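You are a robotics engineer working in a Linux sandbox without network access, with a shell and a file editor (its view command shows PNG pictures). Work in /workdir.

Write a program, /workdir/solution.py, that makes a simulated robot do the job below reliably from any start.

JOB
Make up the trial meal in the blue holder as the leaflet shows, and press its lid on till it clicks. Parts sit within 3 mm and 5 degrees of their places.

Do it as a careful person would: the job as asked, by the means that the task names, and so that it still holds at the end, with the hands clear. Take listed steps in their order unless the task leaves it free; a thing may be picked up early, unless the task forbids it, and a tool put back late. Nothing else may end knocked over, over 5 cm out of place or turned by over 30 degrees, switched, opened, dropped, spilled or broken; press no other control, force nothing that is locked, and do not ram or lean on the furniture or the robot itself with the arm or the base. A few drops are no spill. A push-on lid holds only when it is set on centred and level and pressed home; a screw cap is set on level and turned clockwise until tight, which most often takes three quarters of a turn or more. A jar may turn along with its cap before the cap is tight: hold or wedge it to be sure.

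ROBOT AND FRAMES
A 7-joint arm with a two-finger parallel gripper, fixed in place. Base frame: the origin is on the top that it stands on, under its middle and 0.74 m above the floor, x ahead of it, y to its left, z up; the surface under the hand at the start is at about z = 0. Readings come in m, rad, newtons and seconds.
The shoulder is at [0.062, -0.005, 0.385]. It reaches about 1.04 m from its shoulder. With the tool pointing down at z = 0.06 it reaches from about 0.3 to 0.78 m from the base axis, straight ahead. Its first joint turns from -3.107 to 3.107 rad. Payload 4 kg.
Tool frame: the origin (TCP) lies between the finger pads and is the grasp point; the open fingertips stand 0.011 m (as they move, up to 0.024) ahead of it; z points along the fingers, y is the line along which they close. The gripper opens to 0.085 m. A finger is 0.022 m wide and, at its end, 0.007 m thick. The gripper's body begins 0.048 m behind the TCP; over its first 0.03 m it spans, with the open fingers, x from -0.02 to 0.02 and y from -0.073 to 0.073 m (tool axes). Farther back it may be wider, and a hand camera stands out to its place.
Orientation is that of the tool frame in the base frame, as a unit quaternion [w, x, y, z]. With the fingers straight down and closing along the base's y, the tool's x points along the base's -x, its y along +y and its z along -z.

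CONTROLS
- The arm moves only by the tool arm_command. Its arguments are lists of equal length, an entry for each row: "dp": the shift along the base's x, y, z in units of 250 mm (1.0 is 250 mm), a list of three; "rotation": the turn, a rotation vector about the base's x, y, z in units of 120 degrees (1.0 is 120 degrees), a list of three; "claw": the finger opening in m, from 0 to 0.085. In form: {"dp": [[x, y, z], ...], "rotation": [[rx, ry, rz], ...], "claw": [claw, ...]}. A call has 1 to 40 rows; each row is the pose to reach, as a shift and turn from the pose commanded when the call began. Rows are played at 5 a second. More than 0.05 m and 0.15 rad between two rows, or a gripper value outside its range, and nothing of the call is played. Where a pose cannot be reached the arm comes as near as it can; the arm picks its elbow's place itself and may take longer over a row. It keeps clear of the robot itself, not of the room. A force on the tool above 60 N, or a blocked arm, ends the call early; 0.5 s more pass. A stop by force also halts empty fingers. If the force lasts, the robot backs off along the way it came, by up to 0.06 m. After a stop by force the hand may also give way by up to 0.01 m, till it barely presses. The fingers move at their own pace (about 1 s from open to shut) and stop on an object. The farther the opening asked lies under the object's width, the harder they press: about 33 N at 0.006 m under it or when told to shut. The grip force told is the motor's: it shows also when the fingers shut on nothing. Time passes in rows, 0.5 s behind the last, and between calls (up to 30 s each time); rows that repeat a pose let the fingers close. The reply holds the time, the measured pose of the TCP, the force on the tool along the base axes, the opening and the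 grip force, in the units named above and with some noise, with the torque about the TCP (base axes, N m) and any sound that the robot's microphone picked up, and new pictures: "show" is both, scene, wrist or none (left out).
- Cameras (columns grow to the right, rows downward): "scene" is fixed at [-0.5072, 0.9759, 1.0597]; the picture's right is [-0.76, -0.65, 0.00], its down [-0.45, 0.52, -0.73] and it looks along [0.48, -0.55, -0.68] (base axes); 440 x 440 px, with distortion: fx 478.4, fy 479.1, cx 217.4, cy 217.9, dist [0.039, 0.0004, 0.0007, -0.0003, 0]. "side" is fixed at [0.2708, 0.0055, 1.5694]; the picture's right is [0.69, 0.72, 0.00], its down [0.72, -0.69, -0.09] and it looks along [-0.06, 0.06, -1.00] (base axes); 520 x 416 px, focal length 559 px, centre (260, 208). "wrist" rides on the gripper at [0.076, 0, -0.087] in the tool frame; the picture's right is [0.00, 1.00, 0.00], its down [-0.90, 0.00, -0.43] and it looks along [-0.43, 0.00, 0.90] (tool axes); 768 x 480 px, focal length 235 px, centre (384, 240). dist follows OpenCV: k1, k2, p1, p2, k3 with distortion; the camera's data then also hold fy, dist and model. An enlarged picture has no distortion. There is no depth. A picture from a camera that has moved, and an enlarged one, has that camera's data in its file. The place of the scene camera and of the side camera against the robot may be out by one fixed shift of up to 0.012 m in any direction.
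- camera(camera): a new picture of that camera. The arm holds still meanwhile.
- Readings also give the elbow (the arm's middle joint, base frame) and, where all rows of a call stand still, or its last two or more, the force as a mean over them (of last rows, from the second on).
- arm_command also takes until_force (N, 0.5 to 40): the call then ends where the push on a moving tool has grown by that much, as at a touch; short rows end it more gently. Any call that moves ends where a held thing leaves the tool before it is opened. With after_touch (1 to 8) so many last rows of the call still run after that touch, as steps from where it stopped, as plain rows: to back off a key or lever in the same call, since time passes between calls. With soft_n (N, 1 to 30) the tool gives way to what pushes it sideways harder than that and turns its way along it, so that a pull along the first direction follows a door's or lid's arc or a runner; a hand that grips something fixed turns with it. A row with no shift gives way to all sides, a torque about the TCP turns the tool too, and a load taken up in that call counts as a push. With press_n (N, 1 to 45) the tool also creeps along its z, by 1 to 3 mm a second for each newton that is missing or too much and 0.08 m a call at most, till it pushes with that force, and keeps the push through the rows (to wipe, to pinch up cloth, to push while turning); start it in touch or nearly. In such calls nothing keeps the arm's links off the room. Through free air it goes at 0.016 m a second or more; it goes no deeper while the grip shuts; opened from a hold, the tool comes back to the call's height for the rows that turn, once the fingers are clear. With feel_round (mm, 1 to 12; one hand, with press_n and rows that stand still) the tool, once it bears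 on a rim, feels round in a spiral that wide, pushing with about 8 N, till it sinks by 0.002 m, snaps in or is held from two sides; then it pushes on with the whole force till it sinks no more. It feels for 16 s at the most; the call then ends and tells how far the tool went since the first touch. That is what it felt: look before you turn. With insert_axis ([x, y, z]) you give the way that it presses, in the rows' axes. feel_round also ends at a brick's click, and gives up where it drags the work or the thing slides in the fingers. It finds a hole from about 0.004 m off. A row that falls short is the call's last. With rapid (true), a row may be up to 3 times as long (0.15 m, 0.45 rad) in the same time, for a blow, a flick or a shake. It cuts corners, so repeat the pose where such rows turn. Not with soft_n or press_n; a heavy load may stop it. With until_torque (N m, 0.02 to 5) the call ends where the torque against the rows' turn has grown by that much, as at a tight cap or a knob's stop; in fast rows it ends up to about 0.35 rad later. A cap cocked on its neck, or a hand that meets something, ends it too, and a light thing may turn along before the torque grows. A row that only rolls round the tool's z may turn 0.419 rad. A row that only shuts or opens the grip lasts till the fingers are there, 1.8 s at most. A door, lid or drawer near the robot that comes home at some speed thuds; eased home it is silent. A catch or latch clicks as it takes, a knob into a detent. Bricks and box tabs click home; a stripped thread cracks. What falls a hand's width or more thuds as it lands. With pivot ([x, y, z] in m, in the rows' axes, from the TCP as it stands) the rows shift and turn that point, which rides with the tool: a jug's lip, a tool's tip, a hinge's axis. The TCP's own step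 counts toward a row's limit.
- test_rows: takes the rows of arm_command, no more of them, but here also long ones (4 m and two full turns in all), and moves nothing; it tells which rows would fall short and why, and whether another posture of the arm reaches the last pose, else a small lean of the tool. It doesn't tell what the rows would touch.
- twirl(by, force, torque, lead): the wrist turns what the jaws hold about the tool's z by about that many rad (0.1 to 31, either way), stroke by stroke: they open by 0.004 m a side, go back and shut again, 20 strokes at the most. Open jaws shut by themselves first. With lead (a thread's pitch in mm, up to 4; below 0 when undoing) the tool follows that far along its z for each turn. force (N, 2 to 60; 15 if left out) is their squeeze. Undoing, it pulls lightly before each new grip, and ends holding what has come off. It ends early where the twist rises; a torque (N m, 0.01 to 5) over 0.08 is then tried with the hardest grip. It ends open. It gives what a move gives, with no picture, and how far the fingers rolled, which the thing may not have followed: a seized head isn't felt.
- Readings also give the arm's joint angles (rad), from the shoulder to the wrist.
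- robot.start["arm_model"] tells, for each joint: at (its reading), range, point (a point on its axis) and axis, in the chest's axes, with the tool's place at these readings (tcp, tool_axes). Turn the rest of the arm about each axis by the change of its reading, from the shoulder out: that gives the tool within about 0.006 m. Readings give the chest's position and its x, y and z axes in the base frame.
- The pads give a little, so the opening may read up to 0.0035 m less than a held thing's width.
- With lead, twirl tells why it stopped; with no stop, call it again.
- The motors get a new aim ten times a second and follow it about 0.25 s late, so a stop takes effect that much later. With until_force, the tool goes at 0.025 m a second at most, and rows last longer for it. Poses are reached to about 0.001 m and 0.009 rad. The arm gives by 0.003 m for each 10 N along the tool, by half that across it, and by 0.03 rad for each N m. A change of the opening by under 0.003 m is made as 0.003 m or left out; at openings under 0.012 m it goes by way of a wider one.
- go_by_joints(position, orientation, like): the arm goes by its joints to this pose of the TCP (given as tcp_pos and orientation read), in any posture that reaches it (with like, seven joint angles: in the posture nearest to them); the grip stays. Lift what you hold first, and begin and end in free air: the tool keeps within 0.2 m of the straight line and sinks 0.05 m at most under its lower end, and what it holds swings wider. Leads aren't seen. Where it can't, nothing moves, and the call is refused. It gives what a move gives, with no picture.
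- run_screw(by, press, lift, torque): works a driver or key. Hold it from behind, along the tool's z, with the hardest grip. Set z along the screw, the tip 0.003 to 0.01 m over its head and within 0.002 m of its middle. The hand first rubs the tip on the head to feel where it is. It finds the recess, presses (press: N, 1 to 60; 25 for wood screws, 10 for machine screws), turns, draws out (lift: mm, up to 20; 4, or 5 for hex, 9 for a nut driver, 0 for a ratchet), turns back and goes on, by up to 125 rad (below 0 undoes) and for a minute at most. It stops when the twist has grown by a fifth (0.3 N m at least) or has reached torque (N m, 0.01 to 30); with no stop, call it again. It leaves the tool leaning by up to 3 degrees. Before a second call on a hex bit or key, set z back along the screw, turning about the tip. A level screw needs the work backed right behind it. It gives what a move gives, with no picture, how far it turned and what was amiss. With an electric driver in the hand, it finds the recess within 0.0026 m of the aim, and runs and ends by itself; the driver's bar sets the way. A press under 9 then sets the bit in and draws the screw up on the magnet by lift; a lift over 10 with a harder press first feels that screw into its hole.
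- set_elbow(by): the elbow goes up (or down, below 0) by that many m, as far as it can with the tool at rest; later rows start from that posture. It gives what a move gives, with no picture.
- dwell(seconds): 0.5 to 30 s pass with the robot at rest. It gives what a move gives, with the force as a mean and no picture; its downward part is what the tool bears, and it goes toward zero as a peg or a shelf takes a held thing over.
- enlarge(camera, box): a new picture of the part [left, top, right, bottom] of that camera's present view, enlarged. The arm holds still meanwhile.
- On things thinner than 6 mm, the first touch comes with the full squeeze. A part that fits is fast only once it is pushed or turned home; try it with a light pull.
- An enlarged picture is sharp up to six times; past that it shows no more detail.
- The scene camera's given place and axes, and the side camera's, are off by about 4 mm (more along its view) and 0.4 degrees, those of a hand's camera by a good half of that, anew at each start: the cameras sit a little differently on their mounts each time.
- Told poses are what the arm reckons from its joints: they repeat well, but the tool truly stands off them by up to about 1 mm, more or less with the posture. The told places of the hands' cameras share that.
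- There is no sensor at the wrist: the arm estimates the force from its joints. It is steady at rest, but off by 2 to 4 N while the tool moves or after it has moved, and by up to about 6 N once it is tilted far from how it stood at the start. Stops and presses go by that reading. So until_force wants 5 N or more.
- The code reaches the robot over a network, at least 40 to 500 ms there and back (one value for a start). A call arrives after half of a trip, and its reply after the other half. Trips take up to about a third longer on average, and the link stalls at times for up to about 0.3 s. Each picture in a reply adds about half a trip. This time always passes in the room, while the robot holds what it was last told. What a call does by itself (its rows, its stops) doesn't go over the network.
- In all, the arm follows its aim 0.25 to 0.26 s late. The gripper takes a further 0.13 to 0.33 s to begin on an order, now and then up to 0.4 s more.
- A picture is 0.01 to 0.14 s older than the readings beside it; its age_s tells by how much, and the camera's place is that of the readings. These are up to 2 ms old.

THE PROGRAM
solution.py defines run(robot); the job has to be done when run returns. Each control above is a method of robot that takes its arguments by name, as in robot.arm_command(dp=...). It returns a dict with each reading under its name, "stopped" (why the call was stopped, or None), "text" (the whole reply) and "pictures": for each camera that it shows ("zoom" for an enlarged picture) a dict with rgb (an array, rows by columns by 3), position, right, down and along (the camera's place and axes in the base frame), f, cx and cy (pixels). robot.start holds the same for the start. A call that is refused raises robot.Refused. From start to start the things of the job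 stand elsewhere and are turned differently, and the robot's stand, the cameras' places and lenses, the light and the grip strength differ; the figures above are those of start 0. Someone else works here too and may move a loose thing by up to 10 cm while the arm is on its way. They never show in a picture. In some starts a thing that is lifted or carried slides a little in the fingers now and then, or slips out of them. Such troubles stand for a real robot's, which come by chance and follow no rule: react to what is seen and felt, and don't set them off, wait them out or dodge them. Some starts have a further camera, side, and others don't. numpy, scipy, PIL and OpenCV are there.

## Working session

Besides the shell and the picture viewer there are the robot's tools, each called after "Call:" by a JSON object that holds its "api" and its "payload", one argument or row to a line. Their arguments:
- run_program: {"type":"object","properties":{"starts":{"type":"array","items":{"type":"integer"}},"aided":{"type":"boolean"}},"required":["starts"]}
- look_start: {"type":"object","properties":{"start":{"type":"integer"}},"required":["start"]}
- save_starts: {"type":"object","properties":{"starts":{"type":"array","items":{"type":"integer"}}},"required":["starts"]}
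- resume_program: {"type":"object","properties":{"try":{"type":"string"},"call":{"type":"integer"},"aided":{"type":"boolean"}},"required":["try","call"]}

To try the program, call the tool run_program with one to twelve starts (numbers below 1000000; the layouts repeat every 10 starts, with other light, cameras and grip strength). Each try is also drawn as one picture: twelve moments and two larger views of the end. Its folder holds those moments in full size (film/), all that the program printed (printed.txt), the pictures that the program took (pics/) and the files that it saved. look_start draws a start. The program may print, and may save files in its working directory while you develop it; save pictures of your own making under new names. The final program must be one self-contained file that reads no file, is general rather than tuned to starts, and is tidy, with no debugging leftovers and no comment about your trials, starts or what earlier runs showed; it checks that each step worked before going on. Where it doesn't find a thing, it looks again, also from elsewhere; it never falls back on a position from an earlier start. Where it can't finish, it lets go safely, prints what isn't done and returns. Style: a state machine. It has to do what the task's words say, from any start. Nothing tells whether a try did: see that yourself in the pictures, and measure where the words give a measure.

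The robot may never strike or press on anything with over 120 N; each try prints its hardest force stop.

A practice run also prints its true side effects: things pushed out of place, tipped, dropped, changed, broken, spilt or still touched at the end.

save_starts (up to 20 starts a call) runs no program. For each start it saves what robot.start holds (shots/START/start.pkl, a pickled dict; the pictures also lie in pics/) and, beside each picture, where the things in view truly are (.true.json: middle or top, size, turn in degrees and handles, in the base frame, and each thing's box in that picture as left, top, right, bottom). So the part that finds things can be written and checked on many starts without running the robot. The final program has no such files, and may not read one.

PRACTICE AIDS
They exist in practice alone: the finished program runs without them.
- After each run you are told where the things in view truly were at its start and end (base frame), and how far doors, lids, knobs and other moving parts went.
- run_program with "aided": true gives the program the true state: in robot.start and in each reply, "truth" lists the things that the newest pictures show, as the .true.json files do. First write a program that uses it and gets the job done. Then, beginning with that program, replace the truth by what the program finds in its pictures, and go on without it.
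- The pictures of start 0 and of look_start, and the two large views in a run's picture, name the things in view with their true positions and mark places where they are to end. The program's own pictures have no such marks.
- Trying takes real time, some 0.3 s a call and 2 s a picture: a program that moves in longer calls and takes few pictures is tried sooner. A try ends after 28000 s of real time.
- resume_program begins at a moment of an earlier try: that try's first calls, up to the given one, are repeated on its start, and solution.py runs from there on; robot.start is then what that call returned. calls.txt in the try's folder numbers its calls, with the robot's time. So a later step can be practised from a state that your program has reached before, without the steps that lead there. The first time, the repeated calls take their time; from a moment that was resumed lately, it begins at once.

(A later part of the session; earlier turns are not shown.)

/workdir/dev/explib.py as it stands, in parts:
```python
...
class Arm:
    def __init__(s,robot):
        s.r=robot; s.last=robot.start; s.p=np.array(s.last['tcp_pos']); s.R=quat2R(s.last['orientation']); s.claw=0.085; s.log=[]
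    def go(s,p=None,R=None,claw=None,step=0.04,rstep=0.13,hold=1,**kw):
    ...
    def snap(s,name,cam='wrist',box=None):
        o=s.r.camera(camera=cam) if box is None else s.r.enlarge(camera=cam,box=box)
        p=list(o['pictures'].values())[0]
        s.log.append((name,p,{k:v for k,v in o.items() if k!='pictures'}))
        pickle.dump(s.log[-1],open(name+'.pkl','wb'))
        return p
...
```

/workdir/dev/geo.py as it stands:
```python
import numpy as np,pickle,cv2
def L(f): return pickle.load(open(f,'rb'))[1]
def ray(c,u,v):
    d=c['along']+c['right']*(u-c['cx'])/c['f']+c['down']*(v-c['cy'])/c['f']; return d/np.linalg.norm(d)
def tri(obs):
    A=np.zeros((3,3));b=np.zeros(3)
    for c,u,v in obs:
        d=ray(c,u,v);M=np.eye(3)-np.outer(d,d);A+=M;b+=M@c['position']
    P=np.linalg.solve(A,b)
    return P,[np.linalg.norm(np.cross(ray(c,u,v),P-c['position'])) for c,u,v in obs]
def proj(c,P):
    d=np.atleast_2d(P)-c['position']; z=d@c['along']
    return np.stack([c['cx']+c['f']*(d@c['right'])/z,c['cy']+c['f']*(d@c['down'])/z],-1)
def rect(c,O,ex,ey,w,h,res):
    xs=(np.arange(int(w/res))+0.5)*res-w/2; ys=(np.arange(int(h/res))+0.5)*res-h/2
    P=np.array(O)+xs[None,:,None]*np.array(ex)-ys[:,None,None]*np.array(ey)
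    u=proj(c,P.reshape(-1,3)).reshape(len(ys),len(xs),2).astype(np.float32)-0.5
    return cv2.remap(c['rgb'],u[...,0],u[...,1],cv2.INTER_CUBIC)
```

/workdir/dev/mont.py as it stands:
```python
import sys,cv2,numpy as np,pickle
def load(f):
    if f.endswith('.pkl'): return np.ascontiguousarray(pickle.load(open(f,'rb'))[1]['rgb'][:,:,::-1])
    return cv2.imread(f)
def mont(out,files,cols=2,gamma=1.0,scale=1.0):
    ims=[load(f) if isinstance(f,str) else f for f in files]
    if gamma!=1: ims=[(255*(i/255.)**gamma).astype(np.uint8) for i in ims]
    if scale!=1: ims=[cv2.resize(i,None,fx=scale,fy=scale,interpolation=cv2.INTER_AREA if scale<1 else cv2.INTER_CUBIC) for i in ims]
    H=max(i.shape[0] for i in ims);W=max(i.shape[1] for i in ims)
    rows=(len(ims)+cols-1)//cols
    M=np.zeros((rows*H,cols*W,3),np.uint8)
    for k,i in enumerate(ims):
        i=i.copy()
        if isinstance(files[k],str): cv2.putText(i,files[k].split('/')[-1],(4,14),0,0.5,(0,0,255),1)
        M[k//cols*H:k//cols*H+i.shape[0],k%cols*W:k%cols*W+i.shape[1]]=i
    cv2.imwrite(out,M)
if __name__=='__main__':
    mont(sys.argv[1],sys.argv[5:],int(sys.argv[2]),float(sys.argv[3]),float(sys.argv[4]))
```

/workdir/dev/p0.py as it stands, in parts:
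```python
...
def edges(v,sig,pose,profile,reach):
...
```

```bash
mkdir -p /workdir/src; cd /workdir/src; cat > 1_head.py <<'E'
"""Make up the trial meal in the blue holder and press its lid on.

All lengths are in metres.  A pose of the hand is [x, y, z, heading, lean]: the heading points
from the fingers to the hand camera, and a positive lean tips the wrist that way.  A flat thing
has a place [x, y, z, yaw]; the tray's own axes are u (to the right, facing the leaflet) and v
(towards the leaflet).
"""
import itertools
from dataclasses import dataclass

import cv2
import numpy as np
from scipy import ndimage, optimize
from scipy.spatial.transform import Rotation

UP = np.array([0.0, 0.0, 1.0])


# ---------------------------------------------------------------------------------- geometry

def wrap(angle):
    return (angle + np.pi) % (2 * np.pi) - np.pi


def turn(angle):
    return Rotation.from_rotvec(angle * UP).as_matrix()


def put(points, place):
    """Points given in a thing's own axes, in the base frame."""
    return np.asarray(points) @ turn(place[3]).T + place[:3]


def local(points, place):
    """Points given in the base frame, in a thing's own axes."""
    return (np.asarray(points) - place[:3]) @ turn(place[3])


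def corners(*layers):
    """Corners of level rectangles, each given as (half length, half width, height)."""
    return np.array([(i * a, j * b, z) for a, b, z in layers
                     for i, j in ((-1, -1), (1, -1), (1, 1), (-1, 1))])


def rings(*layers, count=32):
    """Points on level circles, each given as (radius, height)."""
    angles = np.arange(count) * 2 * np.pi / count
    return np.array([(r * np.cos(a), r * np.sin(a), z) for r, z in layers for a in angles])


def apart(a, b):
    """Distance as seen from above."""
    return np.linalg.norm(np.asarray(a)[..., :2] - np.asarray(b)[..., :2], axis=-1)


class Solid:
    """An obstacle: a prism on a rectangle whose outline is blown up by a radius."""

    def __init__(self, centre, half, axes=np.eye(3), radius=0.0):
        self.centre, self.half, self.axes, self.radius = np.array(centre), half, axes, radius

    @classmethod
    def block(cls, place, u, v, top, margin=0.0):
        """The block that spans the ranges u and v of a thing's axes, up to a height in it."""
        half = (np.ptp(u) / 2, np.ptp(v) / 2, top + margin)
        return cls(put((np.mean(u), np.mean(v), 0), place), half, turn(place[3]), margin)

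    def distance(self, points):
        x, y, z = np.moveaxis(np.abs((points - self.centre) @ self.axes) - self.half, -1, 0)
        flat = np.hypot(x.clip(0), y.clip(0)) + np.maximum(x, y).clip(None, 0) - self.radius
        return np.hypot(flat.clip(0), z.clip(0)) + np.maximum(flat, z).clip(None, 0)


E
cat > 2_things.py <<'E'
# ------------------------------------------------------------------------ the things of the job

HOLDER = corners((0.118, 0.074, 0.0), (0.118, 0.074, 0.023))
HOLDER_FLOOR = 0.008
TRAY = corners((0.101, 0.057, 0.0), (0.107, 0.063, 0.0365), (0.107, 0.063, 0.038))
TRAY_FLOOR, TRAY_RIM, DIVIDER_TOP = 0.004, 0.038, 0.0205
TRAY_INSIDE = (0.099, 0.055)
DIVIDERS = [((0.001, 0.005), (-0.055, 0.055)), ((0.057, 0.061), (-0.055, 0.055)),
            ((-0.099, 0.001), (-0.017, -0.013))]
LID = corners((0.1105, 0.0665, 0.0), (0.1105, 0.0665, 0.008))
LID_HANDLE = corners((0.045, 0.011, 0.025))
LID_SEAT = 0.031            # height of a closed lid's lower edge over the tray's foot
LEAFLET_WIDTH, LEAFLET_LENGTH, LEAFLET_LEAN = 0.42, 0.30, np.radians(30)
WORK_AREA = (0.64, 0.48)    # how far from the holder, along u and v, parts are looked for
GROUND_LEVELS = (0.0, HOLDER_FLOOR, 0.01)   # bare top, holder's floor, mats


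@dataclass(eq=False)
class Food:
    name: str
    colour: str         # the picture signal in which it stands out
    body: np.ndarray    # points on its surface, about the middle of its foot
    hold: float         # finger opening that holds it without a dent
    bite: float         # how far under its top the fingertips take it
    slots: list         # its places (u, v) in the tray

    @property
    def radius(self):
        return self.body[:, 0].max()

    @property
    def height(self):
        return self.body[:, 2].max()


SPHERE = rings(*[(0.015 * np.sin(a), 0.015 - 0.015 * np.cos(a))
                 for a in np.linspace(0, np.pi, 13)], count=24)
COLUMNS = (-0.0823, -0.049, -0.0157)
MEATBALL = Food("meatball", "red", SPHERE, 0.0255, 0.020,
                [(u, v) for v in (0.038, 0.004) for u in COLUMNS])
GRAVY = Food("gravy pellet", "red", rings((0.015, 0.0), (0.014, 0.0175), (0.0125, 0.019)),
             0.0257, 0.010, [(u, -0.036) for u in COLUMNS])
RICE = Food("rice portion", "cream", rings((0.0235, 0.0), (0.0235, 0.022), (0.022, 0.024)),
            0.0436, 0.011, [(0.031, 0.0272), (0.031, -0.0272)])
PEAS = Food("pea portion", "green", rings((0.0155, 0.0), (0.0155, 0.019), (0.013, 0.022)),
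            0.0290, 0.011, [(0.080, 0.0363), (0.080, 0.0), (0.080, -0.0363)])
RECIPE = (MEATBALL, GRAVY, RICE, PEAS)      # in the leaflet's order


@dataclass(eq=False)
class Piece:
    """One portion of food where it was last seen."""
    food: Food
    foot: np.ndarray
    score: float = 0.0
    tilt: tuple = (0.0, 0.0)    # rotation vector about the base's x and y

    @property
    def middle(self):
        return self.foot + UP * self.food.height / 2

    def solid(self, margin=0.002):
        half = (0, 0, self.food.height / 2 + margin)
        return Solid(self.middle, half, radius=self.food.radius + margin)


E
cat > 3_vision.py <<'E'
# ------------------------------------------------------------------------------------- vision

CAMERA_AT = np.array([0.0757, 0.0, -0.087])
CAMERA_AXES = np.array([[0, 1, 0], [-0.9027, 0, -0.4302], [-0.4302, 0, 0.9027]])
CAMERA_FOCAL, CAMERA_SIZE = 235.2, np.array([768, 480])
FINGER_ROW = 265    # the fingers show only below this row of the hand camera's picture


class Camera:
    """What is known of the hand camera: its error of mounting and its colour cast."""

    def __init__(self, start):
        told = np.array(start["pictures"]["wrist"]["position"])
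        self.shift = told - start["tcp_pos"] - rotation_of(start) @ CAMERA_AT
        self.error = np.zeros(6)
        self.white = np.ones(3, np.float32)


class View:
    """A picture of the hand camera, with the means to go between it and the room."""

    def __init__(self, picture, camera):
        self.camera, self.rgb = camera, picture["rgb"].astype(np.float32)
        self.focal, self.centre = picture["f"], np.array([picture["cx"], picture["cy"]])
        self.told_axes = Rotation.from_matrix(
            [picture["right"], picture["down"], picture["along"]]).as_matrix()
        self.told_eye = np.array(picture["position"]) - camera.shift
        self.tool_axes = self.told_axes.T @ CAMERA_AXES
        self.tcp = self.told_eye - self.tool_axes @ CAMERA_AT
        self.signals = {}

    @property
    def eye(self):
        return self.told_eye + self.camera.error[:3] @ self.told_axes

    @property
    def axes(self):
        return Rotation.from_rotvec(self.camera.error[3:]).as_matrix() @ self.told_axes

    def pixels(self, points):
        ahead = (points - self.eye) @ self.axes.T
        return self.centre + self.focal * ahead[..., :2] / ahead[..., 2:].clip(1e-3)

    def signal(self, name):
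        """A picture in which one kind of surface is high, whatever the light."""
        if name not in self.signals:
            r, g, b = cv2.split(cv2.GaussianBlur(self.rgb / self.camera.white, (0, 0), 0.8))
            total = r + g + b + 30
            self.signals[name] = {
                "red": lambda: ((r - np.maximum(g, b)) - (g - b).clip(0) / 4).clip(0) / total,
                "green": lambda: (g - np.maximum(r, b)).clip(0) / total,
                "blue": lambda: np.minimum(b - g, 2 * (g - r)).clip(0) / total,
                "cream": lambda: (np.minimum(r, g) - b) / total,
                "tint": lambda: (np.maximum(np.maximum(r, g), b) * 3 + 30) / total - 1,
                "light": lambda: np.log(b + 20),
                "dark": lambda: -np.log(np.maximum(np.maximum(r, g), b) + 20),
            }[name]()
        return self.signals[name]

    def read(self, name, pixels):
        """A signal at these pixels; NaN outside the picture."""
        at = (pixels - 0.5).clip(-9, 9999).astype(np.float32).reshape(-1, pixels.shape[-2], 2)
        values = cv2.remap(self.signal(name), at, None, cv2.INTER_LINEAR,
                           borderMode=cv2.BORDER_CONSTANT, borderValue=np.nan)
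        return values.reshape(pixels.shape[:-1])

    def sample(self, name, points):
        return self.read(name, self.pixels(points))


class Outline:
    """The edge points found in a view near the silhouette of a convex body."""

    def __init__(self, view, body, signal, reach, usable=None):
        self.view = view
        self.scale = view.focal / ((body.mean(0) - view.eye) @ view.axes[2])
        seen = view.pixels(body)
        hull = cv2.convexHull(seen.astype(np.float32), returnPoints=False)[:, 0]
        lengths = np.linalg.norm(seen[np.roll(hull, -1)] - seen[hull], axis=1)
        stations = (np.arange(120) + 0.5) / 120 * lengths.sum()
        side = np.searchsorted(lengths.cumsum(), stations)
        share = 1 - (lengths.cumsum()[side] - stations) / lengths[side]
        self.first, self.second = hull[side], np.roll(hull, -1)[side]
        points = body[self.first] + share[:, None] * (body[self.second] - body[self.first])
        along, outward = self.directions(seen)

        steps = np.linspace(-reach, reach, 49) * self.scale
        band = np.linspace(-0.5, 0.5, 5) * min(lengths.sum() / 120, 0.005 * self.scale)
        comb = (view.pixels(points)[:, None, None] + band[:, None, None] * along[:, None, None]
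                + steps[:, None] * outward[:, None, None])
        profile = view.read(signal, comb).mean(1)
        keep = np.isfinite(profile).all(1) & (True if usable is None else usable(view, points))
        blur = max(1.0, 0.0004 * self.scale / (steps[1] - steps[0]))
        fall = -ndimage.gaussian_filter1d(np.nan_to_num(profile), blur, axis=1, order=1,
                                          mode="nearest")
        rows, peak = np.arange(len(fall)), fall.argmax(1).clip(1, len(steps) - 2)
        before, at, after = (fall[rows, peak + k] for k in (-1, 0, 1))
        fine = (0.5 * (before - after) / np.minimum(before - 2 * at + after, -1e-9)).clip(-1, 1)
        found = comb[rows, 2, peak] + (fine * (steps[1] - steps[0]))[:, None] * outward
        self.sought = keep.sum()
        keep &= at > 0.2 * np.median(at[keep] if keep.any() else at).clip(1e-5)
        self.found, self.first, self.second = found[keep], self.first[keep], self.second[keep]

    def directions(self, seen):
        along = seen[self.second] - seen[self.first]
        along /= np.linalg.norm(along, axis=1, keepdims=True) + 1e-9
        return along, np.stack([along[:, 1], -along[:, 0]], 1)

    def misfit(self, body):
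        """How far outside the body's silhouette each edge point lies."""
        seen = self.view.pixels(body)
        return ((self.found - seen[self.first]) * self.directions(seen)[1]).sum(1) / self.scale


def fit_body(views, shape, guess, signal, reaches, rough=0.0005, extra=None, usable=None):
    """Fit the parameters of shape(parameters) to its silhouettes in the views.

    Returns them and, for the worst view, the share of the silhouette that lies on edges.
    """
    values = np.array(guess, float)
    for reach in reaches:
        outlines = [Outline(view, shape(values), signal, reach, usable) for view in views]
        if sum(len(outline.found) for outline in outlines) < 15:
            return values, 0.0

        def misfits(trial):
            body = shape(trial)
            parts = [outline.misfit(body) / max(rough, reach / 6) for outline in outlines]
            return np.concatenate(parts + ([extra(trial)] if extra else []))

        values = optimize.least_squares(misfits, values, loss="cauchy", x_scale=0.001,
                                        max_nfev=25).x
    body = shape(values)
    return values, min((np.abs(outline.misfit(body)) < 2.5 * rough).sum() / max(outline.sought, 15)
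                       for outline in outlines)


class Plan:
    """Views laid on one level grid, as a map of a part of the table."""

    def __init__(self, views, place, half, cell, blinds=()):
        u, v = (np.arange(-h, h + cell / 2, cell) for h in half)
        self.points = put(np.stack(np.broadcast_arrays(u, v[:, None], 0.0), -1), place)
        self.views, self.place, self.half, self.cell = views, place, np.array(half), cell
        self.pixels = []
        for view in views:
            pixels = view.pixels(self.points)
            for blind in blinds:
                shadow = self.cells(view.eye + (blind - view.eye) * (
                    (view.eye[2] - place[2]) / (view.eye[2] - blind[:, 2:]).clip(0.02)))
                mask = np.zeros(pixels.shape[:2], np.uint8)
                cv2.fillConvexPoly(mask, cv2.convexHull(shadow.astype(np.int32)), 1)
                pixels[mask > 0] = -9
            self.pixels.append(pixels)

    def cells(self, points):
        return (local(points, self.place)[..., :2] + self.half) / self.cell

    def layers(self, name):
        return np.array([view.read(name, pixels) for view, pixels in zip(self.views, self.pixels)])

    def map(self, name):
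        return median(self.layers(name))

    def spots(self, layer, radius):
        """How much a disc at each cell stands over nearly all of its surroundings."""
        size = radius / self.cell
        smooth = ndimage.uniform_filter(np.nan_to_num(layer), max(1, round(size / 3)))
        smooth[np.isnan(layer)] = np.nan

        def round_about(distance, count):
            shifts = rings((distance, 0), count=count)
            return np.sort([cv2.warpAffine(smooth, np.array([[1, 0, x], [0, 1, y]]),
                                           smooth.shape[::-1], flags=cv2.INTER_NEAREST,
                                           borderValue=np.nan) for x, y, _ in shifts], axis=0)

        inside, outside = round_about(0.6 * size, 8), round_about(1.55 * size, 12)
        return inside[1:].mean(0) * 0.5 + inside[1] * 0.5 - outside[8]


def median(layers):
    """Median over the first axis that passes over NaN, and is NaN where all are."""
    ordered, count = np.sort(layers, axis=0), np.isfinite(layers).sum(0, keepdims=True)
    middle = [np.take_along_axis(ordered, k.clip(0), 0)[0] for k in ((count - 1) // 2, count // 2)]
    return (middle[0] + middle[1]) / 2


def rotation_of(reading):
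    return Rotation.from_quat(np.roll(reading["orientation"], -1)).as_matrix()


E
cat > /workdir/dev/lib.py <<'E'
import sys,glob,pickle,json,time,re
sys.path.insert(0,'/workdir/dev')
src=''.join(open(f).read() for f in sorted(glob.glob('/workdir/src/[0-9]*.py')))
open('/workdir/dev/whole.py','w').write(src)
from whole import *
from mont import mont
from geo import L
np.set_printoptions(precision=3,suppress=True,linewidth=200)
def truth_of(s):
    T={}
    for f in glob.glob(f'/workdir/shots/{s%10}/pics/*.true.json'):
        for t in json.load(open(f))['things']: T[(t['name'],tuple(t['centre']))]=t
    return list(T.values())
HOLD={0:(.24,.2,-90),2:(.24,.2,-90),3:(.24,.2,-90),4:(.24,.15,-90),8:(.24,.15,-90),1:(.3111,-.0283,-135),7:(.3111,-.0283,-135),5:(.3818,.0424,-135),6:(.3818,.0424,-135),9:(.3818,.0424,-135)}
def holder_of(s): h=HOLD[s%10]; return np.array([h[0],h[1],0,np.radians(h[2])])
class Cam:
    def __init__(s,shift=0,e=None): s.shift=shift; s.error=np.zeros(6) if e is None else e; s.white=np.ones(3,np.float32)
def gray(m,lo,hi): return cv2.cvtColor((np.nan_to_num((m-lo)/(hi-lo)).clip(0,1)*255).astype(np.uint8),cv2.COLOR_GRAY2BGR)
E
cat > /workdir/dev/t1.py <<'E'
from lib import *
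cal=pickle.load(open('dev/cal.pkl','rb'))
ims=[]
for s in (20,23,28):
    cam=Cam(cal[s][0]); V=[View(L(f'runs/010_start{s}/sur{k}.pkl'),cam) for k in range(1,6)]
    for v in V: v.rgb[440:]=np.nan
    H=holder_of(s); t0=time.time()
    P=Plan(V,H+[0,0,0.02,0],WORK_AREA,0.0025)
    rgb=np.concatenate([v.rgb[px[...,1].astype(int).clip(0,479),px[...,0].astype(int).clip(0,767)][(px>0).all(-1)&(px<[768,440]).all(-1)] for v,px in zip(V,P.pixels)])
    w=np.median(rgb/rgb.mean(1,keepdims=True).clip(1),0); print(w); cam.white=w.astype(np.float32)
    for n,lo,hi in (('red',0,0.2),('green',0,0.2),('blue',0,0.2),('cream',-0.03,0.05)): ims.append(gray(P.map(n),lo,hi)[::-1])
    print(time.time()-t0)
mont('v/a.png',ims,4,1,0.8)
E
cd /workdir; python3 dev/t1.py
```

```text
[0.918 1.021 1.059]
0.7043771743774414
[0.927 0.997 1.076]
0.5336182117462158
[0.909 1.033 1.051]
0.5292069911956787
```

View /workdir/v/a.png

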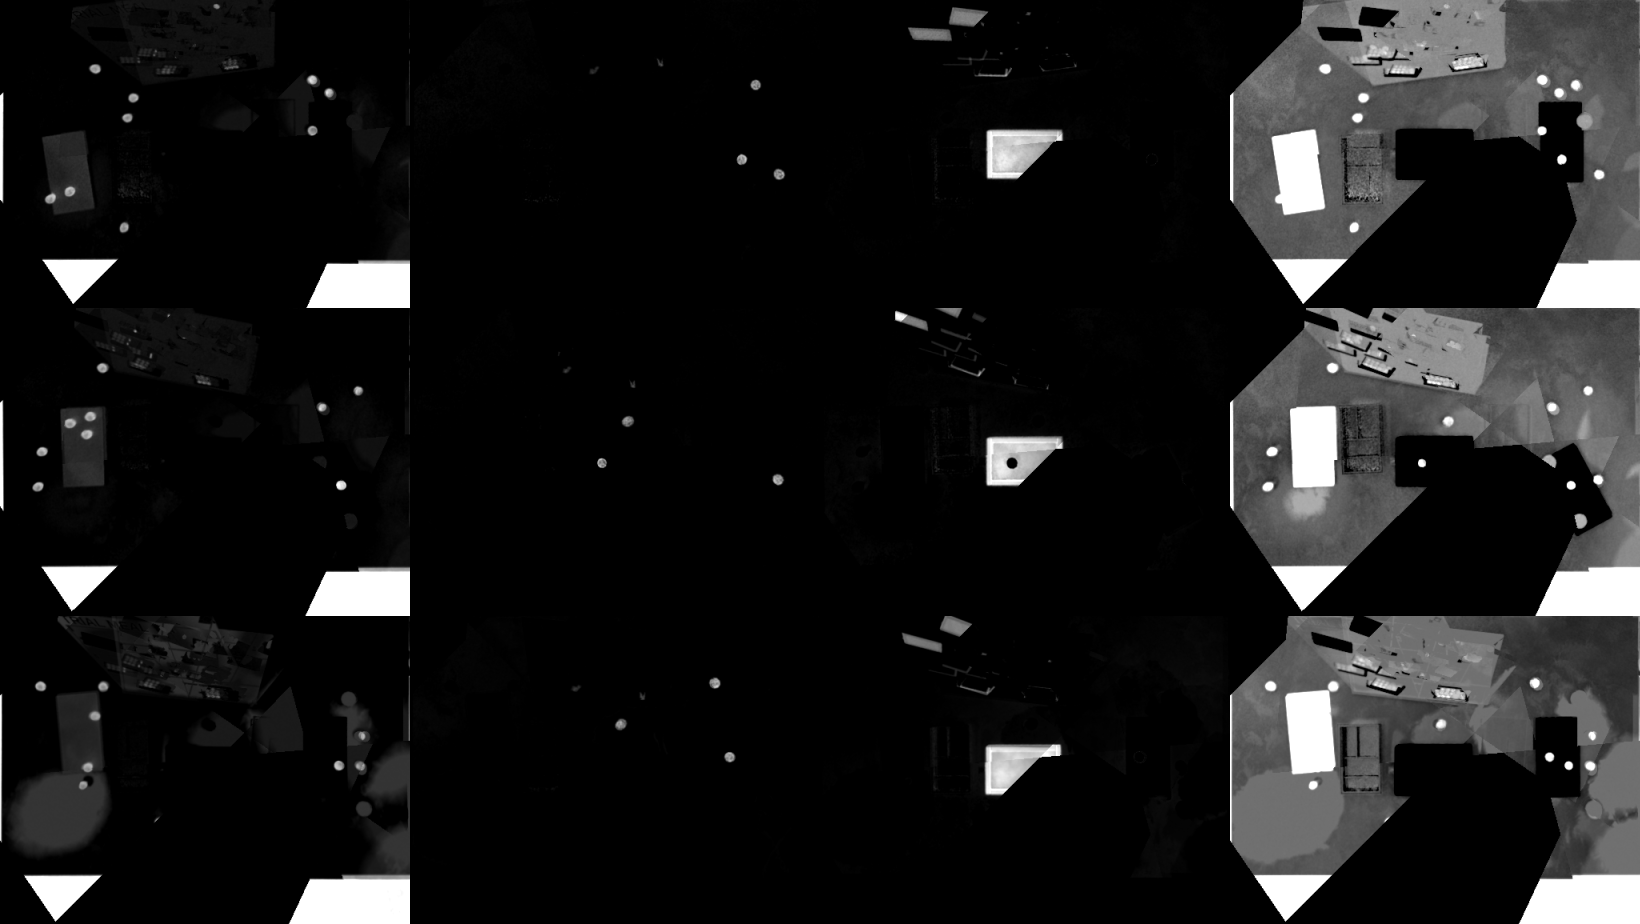

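```bash
cd /workdir; cat > dev/t2.py <<'E'
from lib import *
cal=pickle.load(open('dev/cal.pkl','rb'))
ims=[]
for s in (20,21,25,28):
    cam=Cam(cal[s][0],cal[s][1][3:9]); V=[View(L(f'runs/010_start{s}/lid{k}.pkl'),cam) for k in range(3)]
    t=[t for t in truth_of(s) if 'lid' in t['name']][0]; pl=np.r_[t['centre'][:2],0.004,np.radians(t['yaw'])]; print(t)
    P=Plan(V,pl,(0.13,0.085),0.0005)
    for l in P.layers('light'):
        l=np.nan_to_num(l,nan=5); ims.append(gray(l-cv2.GaussianBlur(l,(0,0),12),-0.08,0.08))
mont('v/a.png',ims,3,1,1)
E
python3 dev/t2.py
```

```text
{'name': 'clear lid', 'centre': [0.3, -0.02, 0.013], 'size': [0.221, 0.133, 0.025], 'yaw': 0.0, 'tilt': 0, 'foot_top_z': [0.0, 0.025], 'box': [195, 167, 267, 213]}
{'name': 'clear lid', 'centre': [0.162, -0.205, 0.013], 'size': [0.221, 0.133, 0.025], 'yaw': -45.0, 'tilt': 0, 'foot_top_z': [0.0, 0.025], 'box': [181, 232, 281, 307]}
{'name': 'clear lid', 'centre': [0.264, -0.168, 0.013], 'size': [0.221, 0.133, 0.025], 'yaw': -46.0, 'tilt': 0, 'foot_top_z': [0.0, 0.025], 'box': [238, 133, 322, 184]}
{'name': 'clear lid', 'centre': [0.29, -0.067, 0.013], 'size': [0.221, 0.133, 0.025], 'yaw': -4.0, 'tilt': 0, 'foot_top_z': [0.0, 0.025], 'box': [238, 182, 329, 223]}
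```

View /workdir/v/a.png

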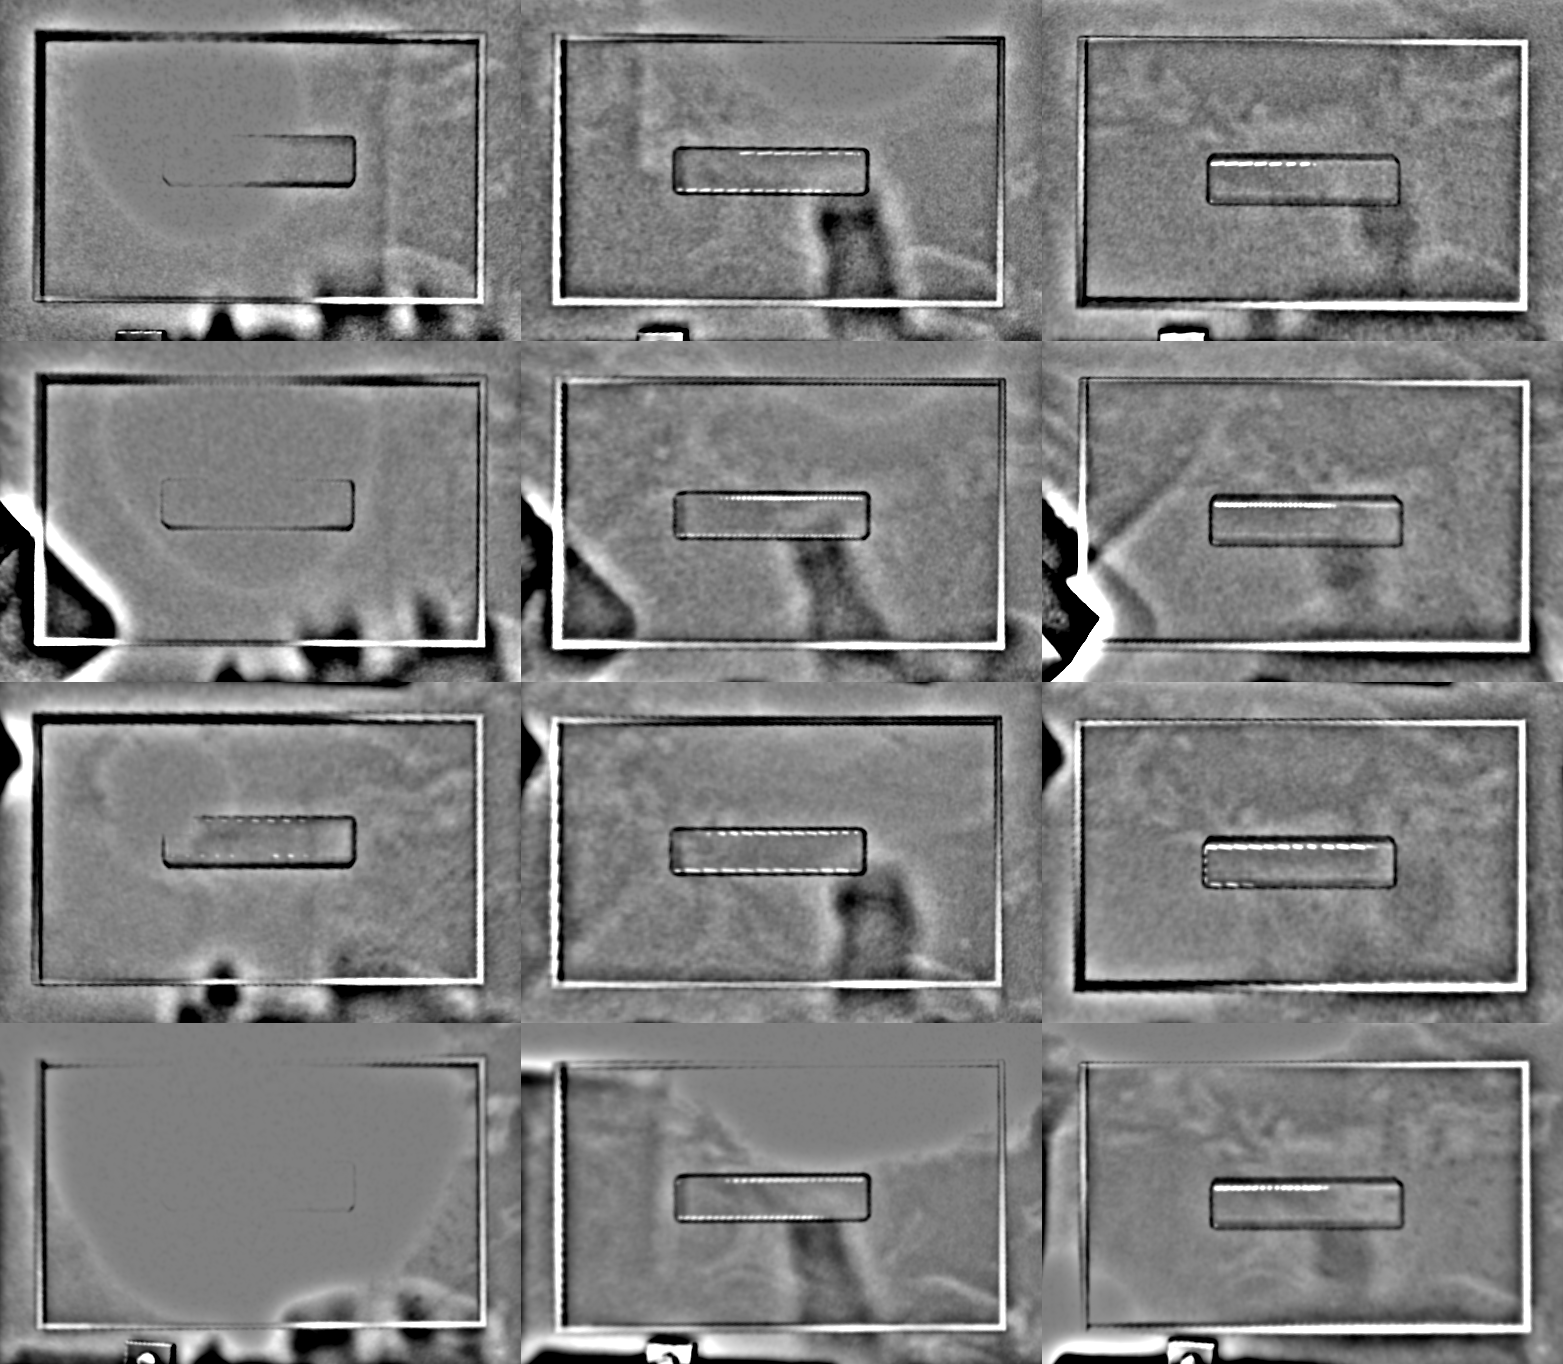

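```bash
cd /workdir/src; python3 - <<'E'
s=open('3_vision.py').read()
s=s.replace('''            r, g, b = cv2.split(cv2.GaussianBlur(self.rgb / self.camera.white, (0, 0), 0.8))
''','''            white = self.camera.white
            balanced = np.minimum(self.rgb / white, 250 / white.max())
            r, g, b = cv2.split(cv2.GaussianBlur(balanced, (0, 0), 0.8))
''')
s=s.replace('''"light": lambda: np.log(b + 20),
''','''"light": lambda: np.log(np.minimum(np.minimum(r, g), b) + 20),
                "line": lambda: np.log(total),
''')
s=s.replace('''        blur = max(1.0, 0.0004 * self.scale / (steps[1] - steps[0]))
        fall = -ndimage.gaussian_filter1d(np.nan_to_num(profile), blur, axis=1, order=1,
                                          mode="nearest")
''','''        millimetre = 0.001 * self.scale / (steps[1] - steps[0])
        fall = -ndimage.gaussian_filter1d(np.nan_to_num(profile), max(1.0, 0.4 * millimetre),
                                          order=1, mode="nearest")
        if signal == "line":    # clear plastic shows as a band that may be light or dark
            fall = ndimage.gaussian_filter1d(np.sqrt(np.abs(fall)), 2 * millimetre, mode="constant")
''')
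open('3_vision.py','w').write(s)
E
cat > 4_find.py <<'E'
# ------------------------------------------------------------------------------ finding things

def white_of(views):
    """The camera's colour cast, from the nearly grey surfaces in the views."""
    rgb = np.concatenate([view.rgb[::6, ::6].reshape(-1, 3) for view in views])
    rgb = rgb[(rgb.min(1) > 50) & (rgb.max(1) < 235) & (rgb.min(1) > 0.7 * rgb.max(1))]
    return np.median(rgb / rgb.mean(1, keepdims=True), axis=0)


def find_slab(plan, mask, body):
    """Place of the patch of the mask that is most like the body seen from above, or None."""
    mask = cv2.morphologyEx(mask.astype(np.uint8), cv2.MORPH_OPEN, np.ones((3, 3)))
    count, labels, stats, _ = cv2.connectedComponentsWithStats(mask)
    size, best = 2 * body[:, :2].max(0), (0.07, None)
    for label in range(1, count):
        if stats[label, cv2.CC_STAT_AREA] * plan.cell ** 2 > 0.4 * size.prod():
            cells = plan.points[labels == label][:, :2].astype(np.float32)
            (x, y), (a, b), degrees = cv2.minAreaRect(cells)
            miss = np.abs([max(a, b), min(a, b)] - size).sum()
            if miss < best[0]:
                best = (miss, np.array([x, y, 0, np.radians(degrees + 90 * (b > a))]))
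    return best[1]


def fit_flat(views, body, place, signal, reaches, rough=0.0005, usable=None):
    """Refine x, y and yaw of a level thing; returns its place and how well it fits."""
    def place_at(values):
        return np.array([values[0], values[1], place[2], values[2] * 10])

    values, fit = fit_body(views, lambda trial: put(body, place_at(trial)),
                           [place[0], place[1], place[3] / 10], signal, reaches, rough,
                           usable=usable)
    return place_at(values), fit


def leaflet_face(place, margin=0.0):
    """Corners of the leaflet's board, whose place is the middle of its lower edge."""
    slope = np.array([0, np.sin(LEAFLET_LEAN), np.cos(LEAFLET_LEAN)])
    side = np.array([LEAFLET_WIDTH / 2 + margin, 0, 0])
    return put([i * side + k * slope for i in (-1, 1)
                for k in (-margin, LEAFLET_LENGTH + margin)], place)


def find_leaflet(views, holder):
    """Place of the leaning board behind the holder, from its print seen in stereo, or None."""
    plan = Plan(views, np.r_[put((0, 0.33, 0.13), holder), holder[3]], (0.45, 0.3), 0.0012)
    sift, marks = cv2.SIFT_create(), []
    for view, layer in zip(views, plan.layers("line")):
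        keys, looks = sift.detectAndCompute(np.nan_to_num(np.exp(layer) / 3.2).astype(np.uint8), None)
        if len(keys) > 1:
            columns, rows = np.round([key.pt for key in keys]).astype(int).T
            marks.append((view.eye, plan.points[rows, columns] - view.eye, looks))
    cloud = [np.empty((0, 3))]
    for (eye_a, rays_a, looks_a), (eye_b, rays_b, looks_b) in itertools.combinations(marks, 2):
        pairs = [(m.queryIdx, m.trainIdx) for m, n in cv2.BFMatcher().knnMatch(looks_a, looks_b, 2)
                 if m.distance < 0.85 * n.distance]
        if pairs:
            a, b = rays_a[np.array(pairs)[:, 0]], rays_b[np.array(pairs)[:, 1]]
            normal = np.cross(a, b)
            square = (normal ** 2).sum(1) + 1e-12
            met = eye_a + a * ((np.cross(eye_b - eye_a, b) * normal).sum(1) / square)[:, None]
            gap = np.abs(normal @ (eye_b - eye_a)) / np.sqrt(square)
            cloud.append(met[(gap < 0.004) & (met[:, 2] > 0.02) & (met[:, 2] < 0.28)])
    cloud, support, place = np.concatenate(cloud), 11, None
    for yaw in holder[3] + np.radians(np.arange(-45, 46)):
        u, v, z = (cloud @ turn(yaw)).T
        v = v - z * np.tan(LEAFLET_LEAN)
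        together = np.abs(v - v[:, None]) < 0.005
        if together.sum(1).max(initial=0) > support:
            on_board = together[together.sum(1).argmax()]
            support = on_board.sum()
            middle = np.percentile(u[on_board], [6, 94]).mean()
            place = np.r_[turn(yaw) @ [middle, np.median(v[on_board]), 0], yaw]
    if place is None:
        return None
    # The board's side edges lie where its white falls off to the table on both sides.
    offsets = np.arange(-0.12, 0.12, 0.002)
    heights = np.linspace(0.01, 0.12, 12)[:, None] * [0, np.tan(LEAFLET_LEAN), 1]

    def strip(u):
        points = put(heights + (offsets + u)[:, None, None] * [1, 0, 0], place)
        return np.array([view.sample("light", points) for view in views])

    steps = [median(np.moveaxis(strip(side * (LEAFLET_WIDTH / 2 - 0.004))
                                - strip(side * (LEAFLET_WIDTH / 2 + 0.004)), 1, -1
                                ).reshape(-1, len(offsets))) for side in (-1, 1)]
    match = ndimage.gaussian_filter1d(np.nan_to_num(steps).clip(-0.2, 0.2).sum(0), 1)
    return np.r_[put((offsets[match.argmax()], 0, 0), place), place[3]]


def tray_way_round(views, place):
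    """The tray's place with its yaw turned so that the dividers lie where they show."""
    def edges(yaw):
        total = 0.0
        for (u0, u1), (v0, v1) in DIVIDERS[1:]:
            lengthwise = u1 - u0 > v1 - v0
            along = np.linspace(-0.035, 0.035, 30)[:, None, None] * [lengthwise, not lengthwise, 0]
            across = np.linspace(-0.004, 0.004, 17)[:, None] * [not lengthwise, lengthwise, 0]
            points = put(along + across + [(u0 + u1) / 2, (v0 + v1) / 2, DIVIDER_TOP - 0.001],
                         np.r_[place[:3], yaw])
            for view in views:
                total += np.nansum(np.abs(median(np.diff(view.sample("line", points)))))
        return total

    ways = edges(place[3]), edges(place[3] + np.pi)
    return np.r_[place[:3], wrap(place[3] + np.pi * np.argmax(ways))], max(ways) / min(ways)


def find_lid(plan, plain):
    """Place of the faint rectangle of the lid's rim on the plain parts of a plan, or None."""
    layers = plan.layers("line")
    half, best = (LID[:, :2].max(0) - 0.001) / plan.cell, (0.0, None)
    slopes = [np.gradient(layers, axis=axis) for axis in (2, 1)]
    tensor = np.dstack([np.nan_to_num(median(a * b / (slopes[0] ** 2 + slopes[1] ** 2 + 2e-4)))
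                        for a, b in itertools.combinations_with_replacement(slopes, 2)])
    tensor = cv2.GaussianBlur(tensor, (0, 0), 0.002 / plan.cell)
    side = int(np.hypot(*plain.shape))
    stack = np.dstack([tensor[..., 0] - tensor[..., 2], 2 * tensor[..., 1], plain]).astype(np.float32)
    for yaw in np.radians(np.arange(0, 180, 2.0)):
        back = np.c_[turn(yaw)[:2, :2], plan.half / plan.cell - turn(yaw)[:2, :2].sum(1) * side / 2]
        turned = cv2.warpAffine(stack, back, (side, side), flags=cv2.WARP_INVERSE_MAP + 1)
        crosswise = turned[..., 0] * np.float32(np.cos(2 * yaw)) + turned[..., 1] * np.float32(np.sin(2 * yaw))
        length, width = (1.9 * half).astype(int)
        ends, sides = cv2.blur(crosswise, (1, width)), cv2.blur(-crosswise, (length, 1))
        four = [np.roll(ends, round(k * half[0]), 1) for k in (-1, 1)] \
            + [np.roll(sides, round(k * half[1]), 0) for k in (-1, 1)]
        score = np.prod(np.clip(four, 0.003, 0.2), axis=0) ** 0.25
        score *= cv2.blur(turned[..., 2], (length, width)) > 0.8
        row, column = np.unravel_index(score.argmax(), score.shape)
        if score.max() > best[0]:
            centre = (back @ [column, row, 1]) * plan.cell - plan.half
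            best = (score.max(), np.r_[put(np.r_[centre, 0], plan.place)[:2], 0, plan.place[3] + yaw])
    return best[1], best[0]


E
cat > /workdir/dev/t3.py <<'E'
from lib import *
cal=pickle.load(open('dev/cal.pkl','rb'))
LIDB=corners((0.1098,0.0658,0.004))
for s in range(20,30):
    cam=Cam(cal[s][0],cal[s][1][3:9]); V=[View(L(f'runs/010_start{s}/sur{k}.pkl'),cam) for k in range(1,6)]
    cam.white=white_of(V)
    for v in V: v.rgb[440:]=np.nan
    H=holder_of(s); t0=time.time(); T=truth_of(s)
    lf=find_leaflet(V,H); t1=time.time()
    print(s,cam.white,'leaflet',local(lf[:3],H),np.degrees(wrap(lf[3]-H[3])).round(),round(t1-t0,1))
    t=[t for t in T if 'tray' in t['name']][0]; pl=np.r_[t['centre'][:2],0,np.radians(t['yaw'])]
    W=[View(L(f'runs/010_start{s}/tray{k}.pkl'),cam) for k in range(3)]
    out=[]
    for ws in (W,W[:1],W[1:2],W[2:]):
        p,f=fit_flat(ws,TRAY,pl+[0.006,-0.005,0,0.05],'dark',(0.015,0.005,0.002)); p,r=tray_way_round(ws,p)
        out.append(f'{((p-pl)[:2]*1000).round(1)} {np.degrees(wrap(p[3]-pl[3])):.1f} f{f:.2f} r{r:.1f}')
    print('   tray',' | '.join(out))
    t=[t for t in T if 'lid' in t['name']][0]; pl=np.r_[t['centre'][:2],0,np.radians(t['yaw'])]
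    W=[View(L(f'runs/010_start{s}/lid{k}.pkl'),cam) for k in range(3)]
    t0=time.time()
    P=Plan(W,pl+[0.03,0.02,0.004,0.3],(0.2,0.2),0.0015); plain=(P.map('tint')<0.15)&(P.map('dark')<-np.log(70))
    p0,sc=find_lid(P,plain); out=[]
    for ws in (W,W[:1],W[1:2],W[2:]):
        p,f=fit_flat(ws,LIDB,p0,'line',(0.008,0.006),0.0007)
        out.append(f'{((p-pl)[:2]*1000).round(1)} {np.degrees(wrap(2*(p[3]-pl[3]))/2):.1f} f{f:.2f}')
    print('   lid',((p0-pl)[:2]*1000).round(1),round(float(sc),3),' | '.join(out),round(time.time()-t0,1))
E
cd /workdir; python3 dev/t3.py
```

```text
20 [0.916 1.031 1.057] leaflet [0.011 0.241 0.   ] 7.0 1.0
   tray [-0.5  0.5] -0.3 f0.93 r16.4 | [-0.4  0.5] -0.3 f1.00 r38.5 | [-0.5  0.3] -0.3 f0.93 r12.3 | [-0.6  0.6] -0.3 f1.00 r13.2
   lid [5.5 6.3] 0.2 [0.5 0.7] 0.1 f0.97 | [-1.   9.6] -5.8 f0.42 | [-0.3  0.8] 0.1 f0.98 | [0.8 1. ] 0.5 f1.00 1.0
21 [0.952 1.004 1.039] leaflet [-0.024  0.224  0.   ] 5.0 1.0
   tray [0.4 0.6] 0.3 f0.99 r51.6 | [0.3 0.8] 0.3 f0.99 r42.5 | [0.5 0.7] 0.3 f1.00 r79.0 | [0.3 0.4] 0.3 f1.00 r53.3
   lid [9.8 3.2] 0.2 [7.9 4.3] -4.9 f0.35 | [4.6 5.5] -4.1 f0.42 | [3.8 2.5] -2.2 f0.61 | [10.1  5.2] -6.1 f0.49 1.1
22 [0.891 1.033 1.08 ] leaflet [0.002 0.233 0.   ] -7.0 1.0
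   tray [0.2 0.5] 0.3 f0.94 r52.1 | [0.5 0.6] 0.3 f1.00 r53.9 | [0.1 0.3] 0.4 f0.94 r43.1 | [0.2 0.6] 0.3 f1.00 r75.0
   lid [-0.9 -4.3] 0.2 [ 0.3 -0.7] -0.2 f0.91 | [ 0.4 -1.8] -0.5 f0.98 | [-0.5 -0.3] -0.0 f0.97 | [ 0.9 -0.2] 0.0 f1.00 0.8
23 [0.923 1.005 1.072] leaflet [-0.08   0.243  0.   ] -11.0 0.6
   tray [0.8 1.1] 0.6 f0.97 r46.1 | [1.  1.5] 0.6 f0.97 r39.6 | [0.9 1. ] 0.7 f0.98 r39.5 | [0.7 1. ] 0.6 f1.00 r57.7
   lid [6.3 7.4] 0.2 [1.7 6.9] -4.3 f0.42 | [ 4.8 10.3] -6.9 f0.42 | [1.5 3.3] -2.5 f0.63 | [2.  7.5] -3.9 f0.44 1.0
24 [0.907 1.051 1.046] leaflet [-0.016  0.23   0.   ] 5.0 0.9
   tray [ 1.4 -3.2] 2.9 f0.40 r32.2 | [ 2.4 -2.9] 3.1 f0.58 r27.3 | [-0.8 -3.7] 3.0 f0.51 r28.7 | [-0.6  0.2] 0.3 f1.00 r57.0
   lid [5. 8.] 0.2 [-0.3  5.2] -2.8 f0.48 | [-0.8  8.8] -4.9 f0.35 | [-0.5  3.9] -2.3 f0.75 | [1.  7.5] -3.5 f0.46 0.8
25 [0.898 1.028 1.078] leaflet [0.072 0.236 0.   ] -11.0 0.7
   tray [ 0.2 -0.4] -0.2 f0.97 r53.2 | [ 0.2 -0.6] -0.2 f0.97 r49.8 | [ 0.1 -0.5] -0.2 f1.00 r40.8 | [ 0.3 -0.1] -0.2 f1.00 r96.8
   lid [8.3 2.6] 0.2 [1.6 2.2] -2.2 f0.66 | [2.2 3.2] -3.3 f0.57 | [1.4 2.2] -2.7 f0.73 | [5.1 4.7] -3.6 f0.47 1.0
26 [0.918 1.028 1.057] leaflet [0.063 0.23  0.   ] -5.0 0.9
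   tray [-0.7 -0. ] 0.4 f0.83 r73.8 | [-0.8 -0.2] 0.3 f1.00 r63.3 | [-0.5 -0.4] 0.3 f0.83 r62.9 | [-0.6  0.4] 0.3 f1.00 r104.1
   lid [8.5 2.3] 0.2 [4.6 5.8] -5.0 f0.46 | [5.5 6.1] -5.6 f0.47 | [4.6 5.7] -5.4 f0.47 | [4.7 6.3] -4.2 f0.52 1.0
27 [0.935 1.027 1.04 ] leaflet [-0.02   0.207  0.   ] 5.0 1.0
   tray [-0.2  0.8] 0.6 f1.00 r43.9 | [-0.3  0.6] 0.5 f1.00 r31.6 | [-0.4  0.8] 0.6 f1.00 r49.8 | [-0.   1.2] 0.5 f1.00 r56.9
   lid [9.5 3.6] 0.2 [4.2 5.4] -4.4 f0.41 | [7.3 8.3] -6.4 f0.31 | [3.  3.3] -3.1 f0.68 | [5.1 6.5] -4.3 f0.44 1.1
28 [0.903 1.045 1.057] leaflet [-0.048  0.216  0.   ] -6.0 0.9
   tray [-1.   0.2] -0.2 f0.94 r66.1 | [-1.  -0.3] -0.2 f1.00 r45.3 | [-0.8  0.3] -0.2 f0.94 r54.3 | [-1.   0.5] -0.2 f1.00 r156.2
   lid [2.1 2. ] 0.192 [1.2 1.6] -0.3 f0.73 | [0.8 1.1] -0.2 f0.82 | [0.8 1.7] -0.2 f0.82 | [2.  1.9] -0.4 f0.91 0.9
29 [0.938 1.023 1.042] leaflet [-0.053  0.226  0.   ] -4.0 0.9
   tray [-0.1  0.2] 0.6 f0.93 r40.6 | [0.1 0.1] 0.6 f1.00 r40.1 | [-0.3  0.3] 0.6 f0.93 r34.1 | [-0.1  0.4] 0.5 f1.00 r51.1
   lid [8.1 0.6] 0.2 [0.9 0.5] 0.0 f0.90 | [ 1.1 -0.1] -0.1 f0.90 | [-0.1  1. ] 0.4 f0.97 | [1.6 1. ] 0.4 f0.98 1.0
```

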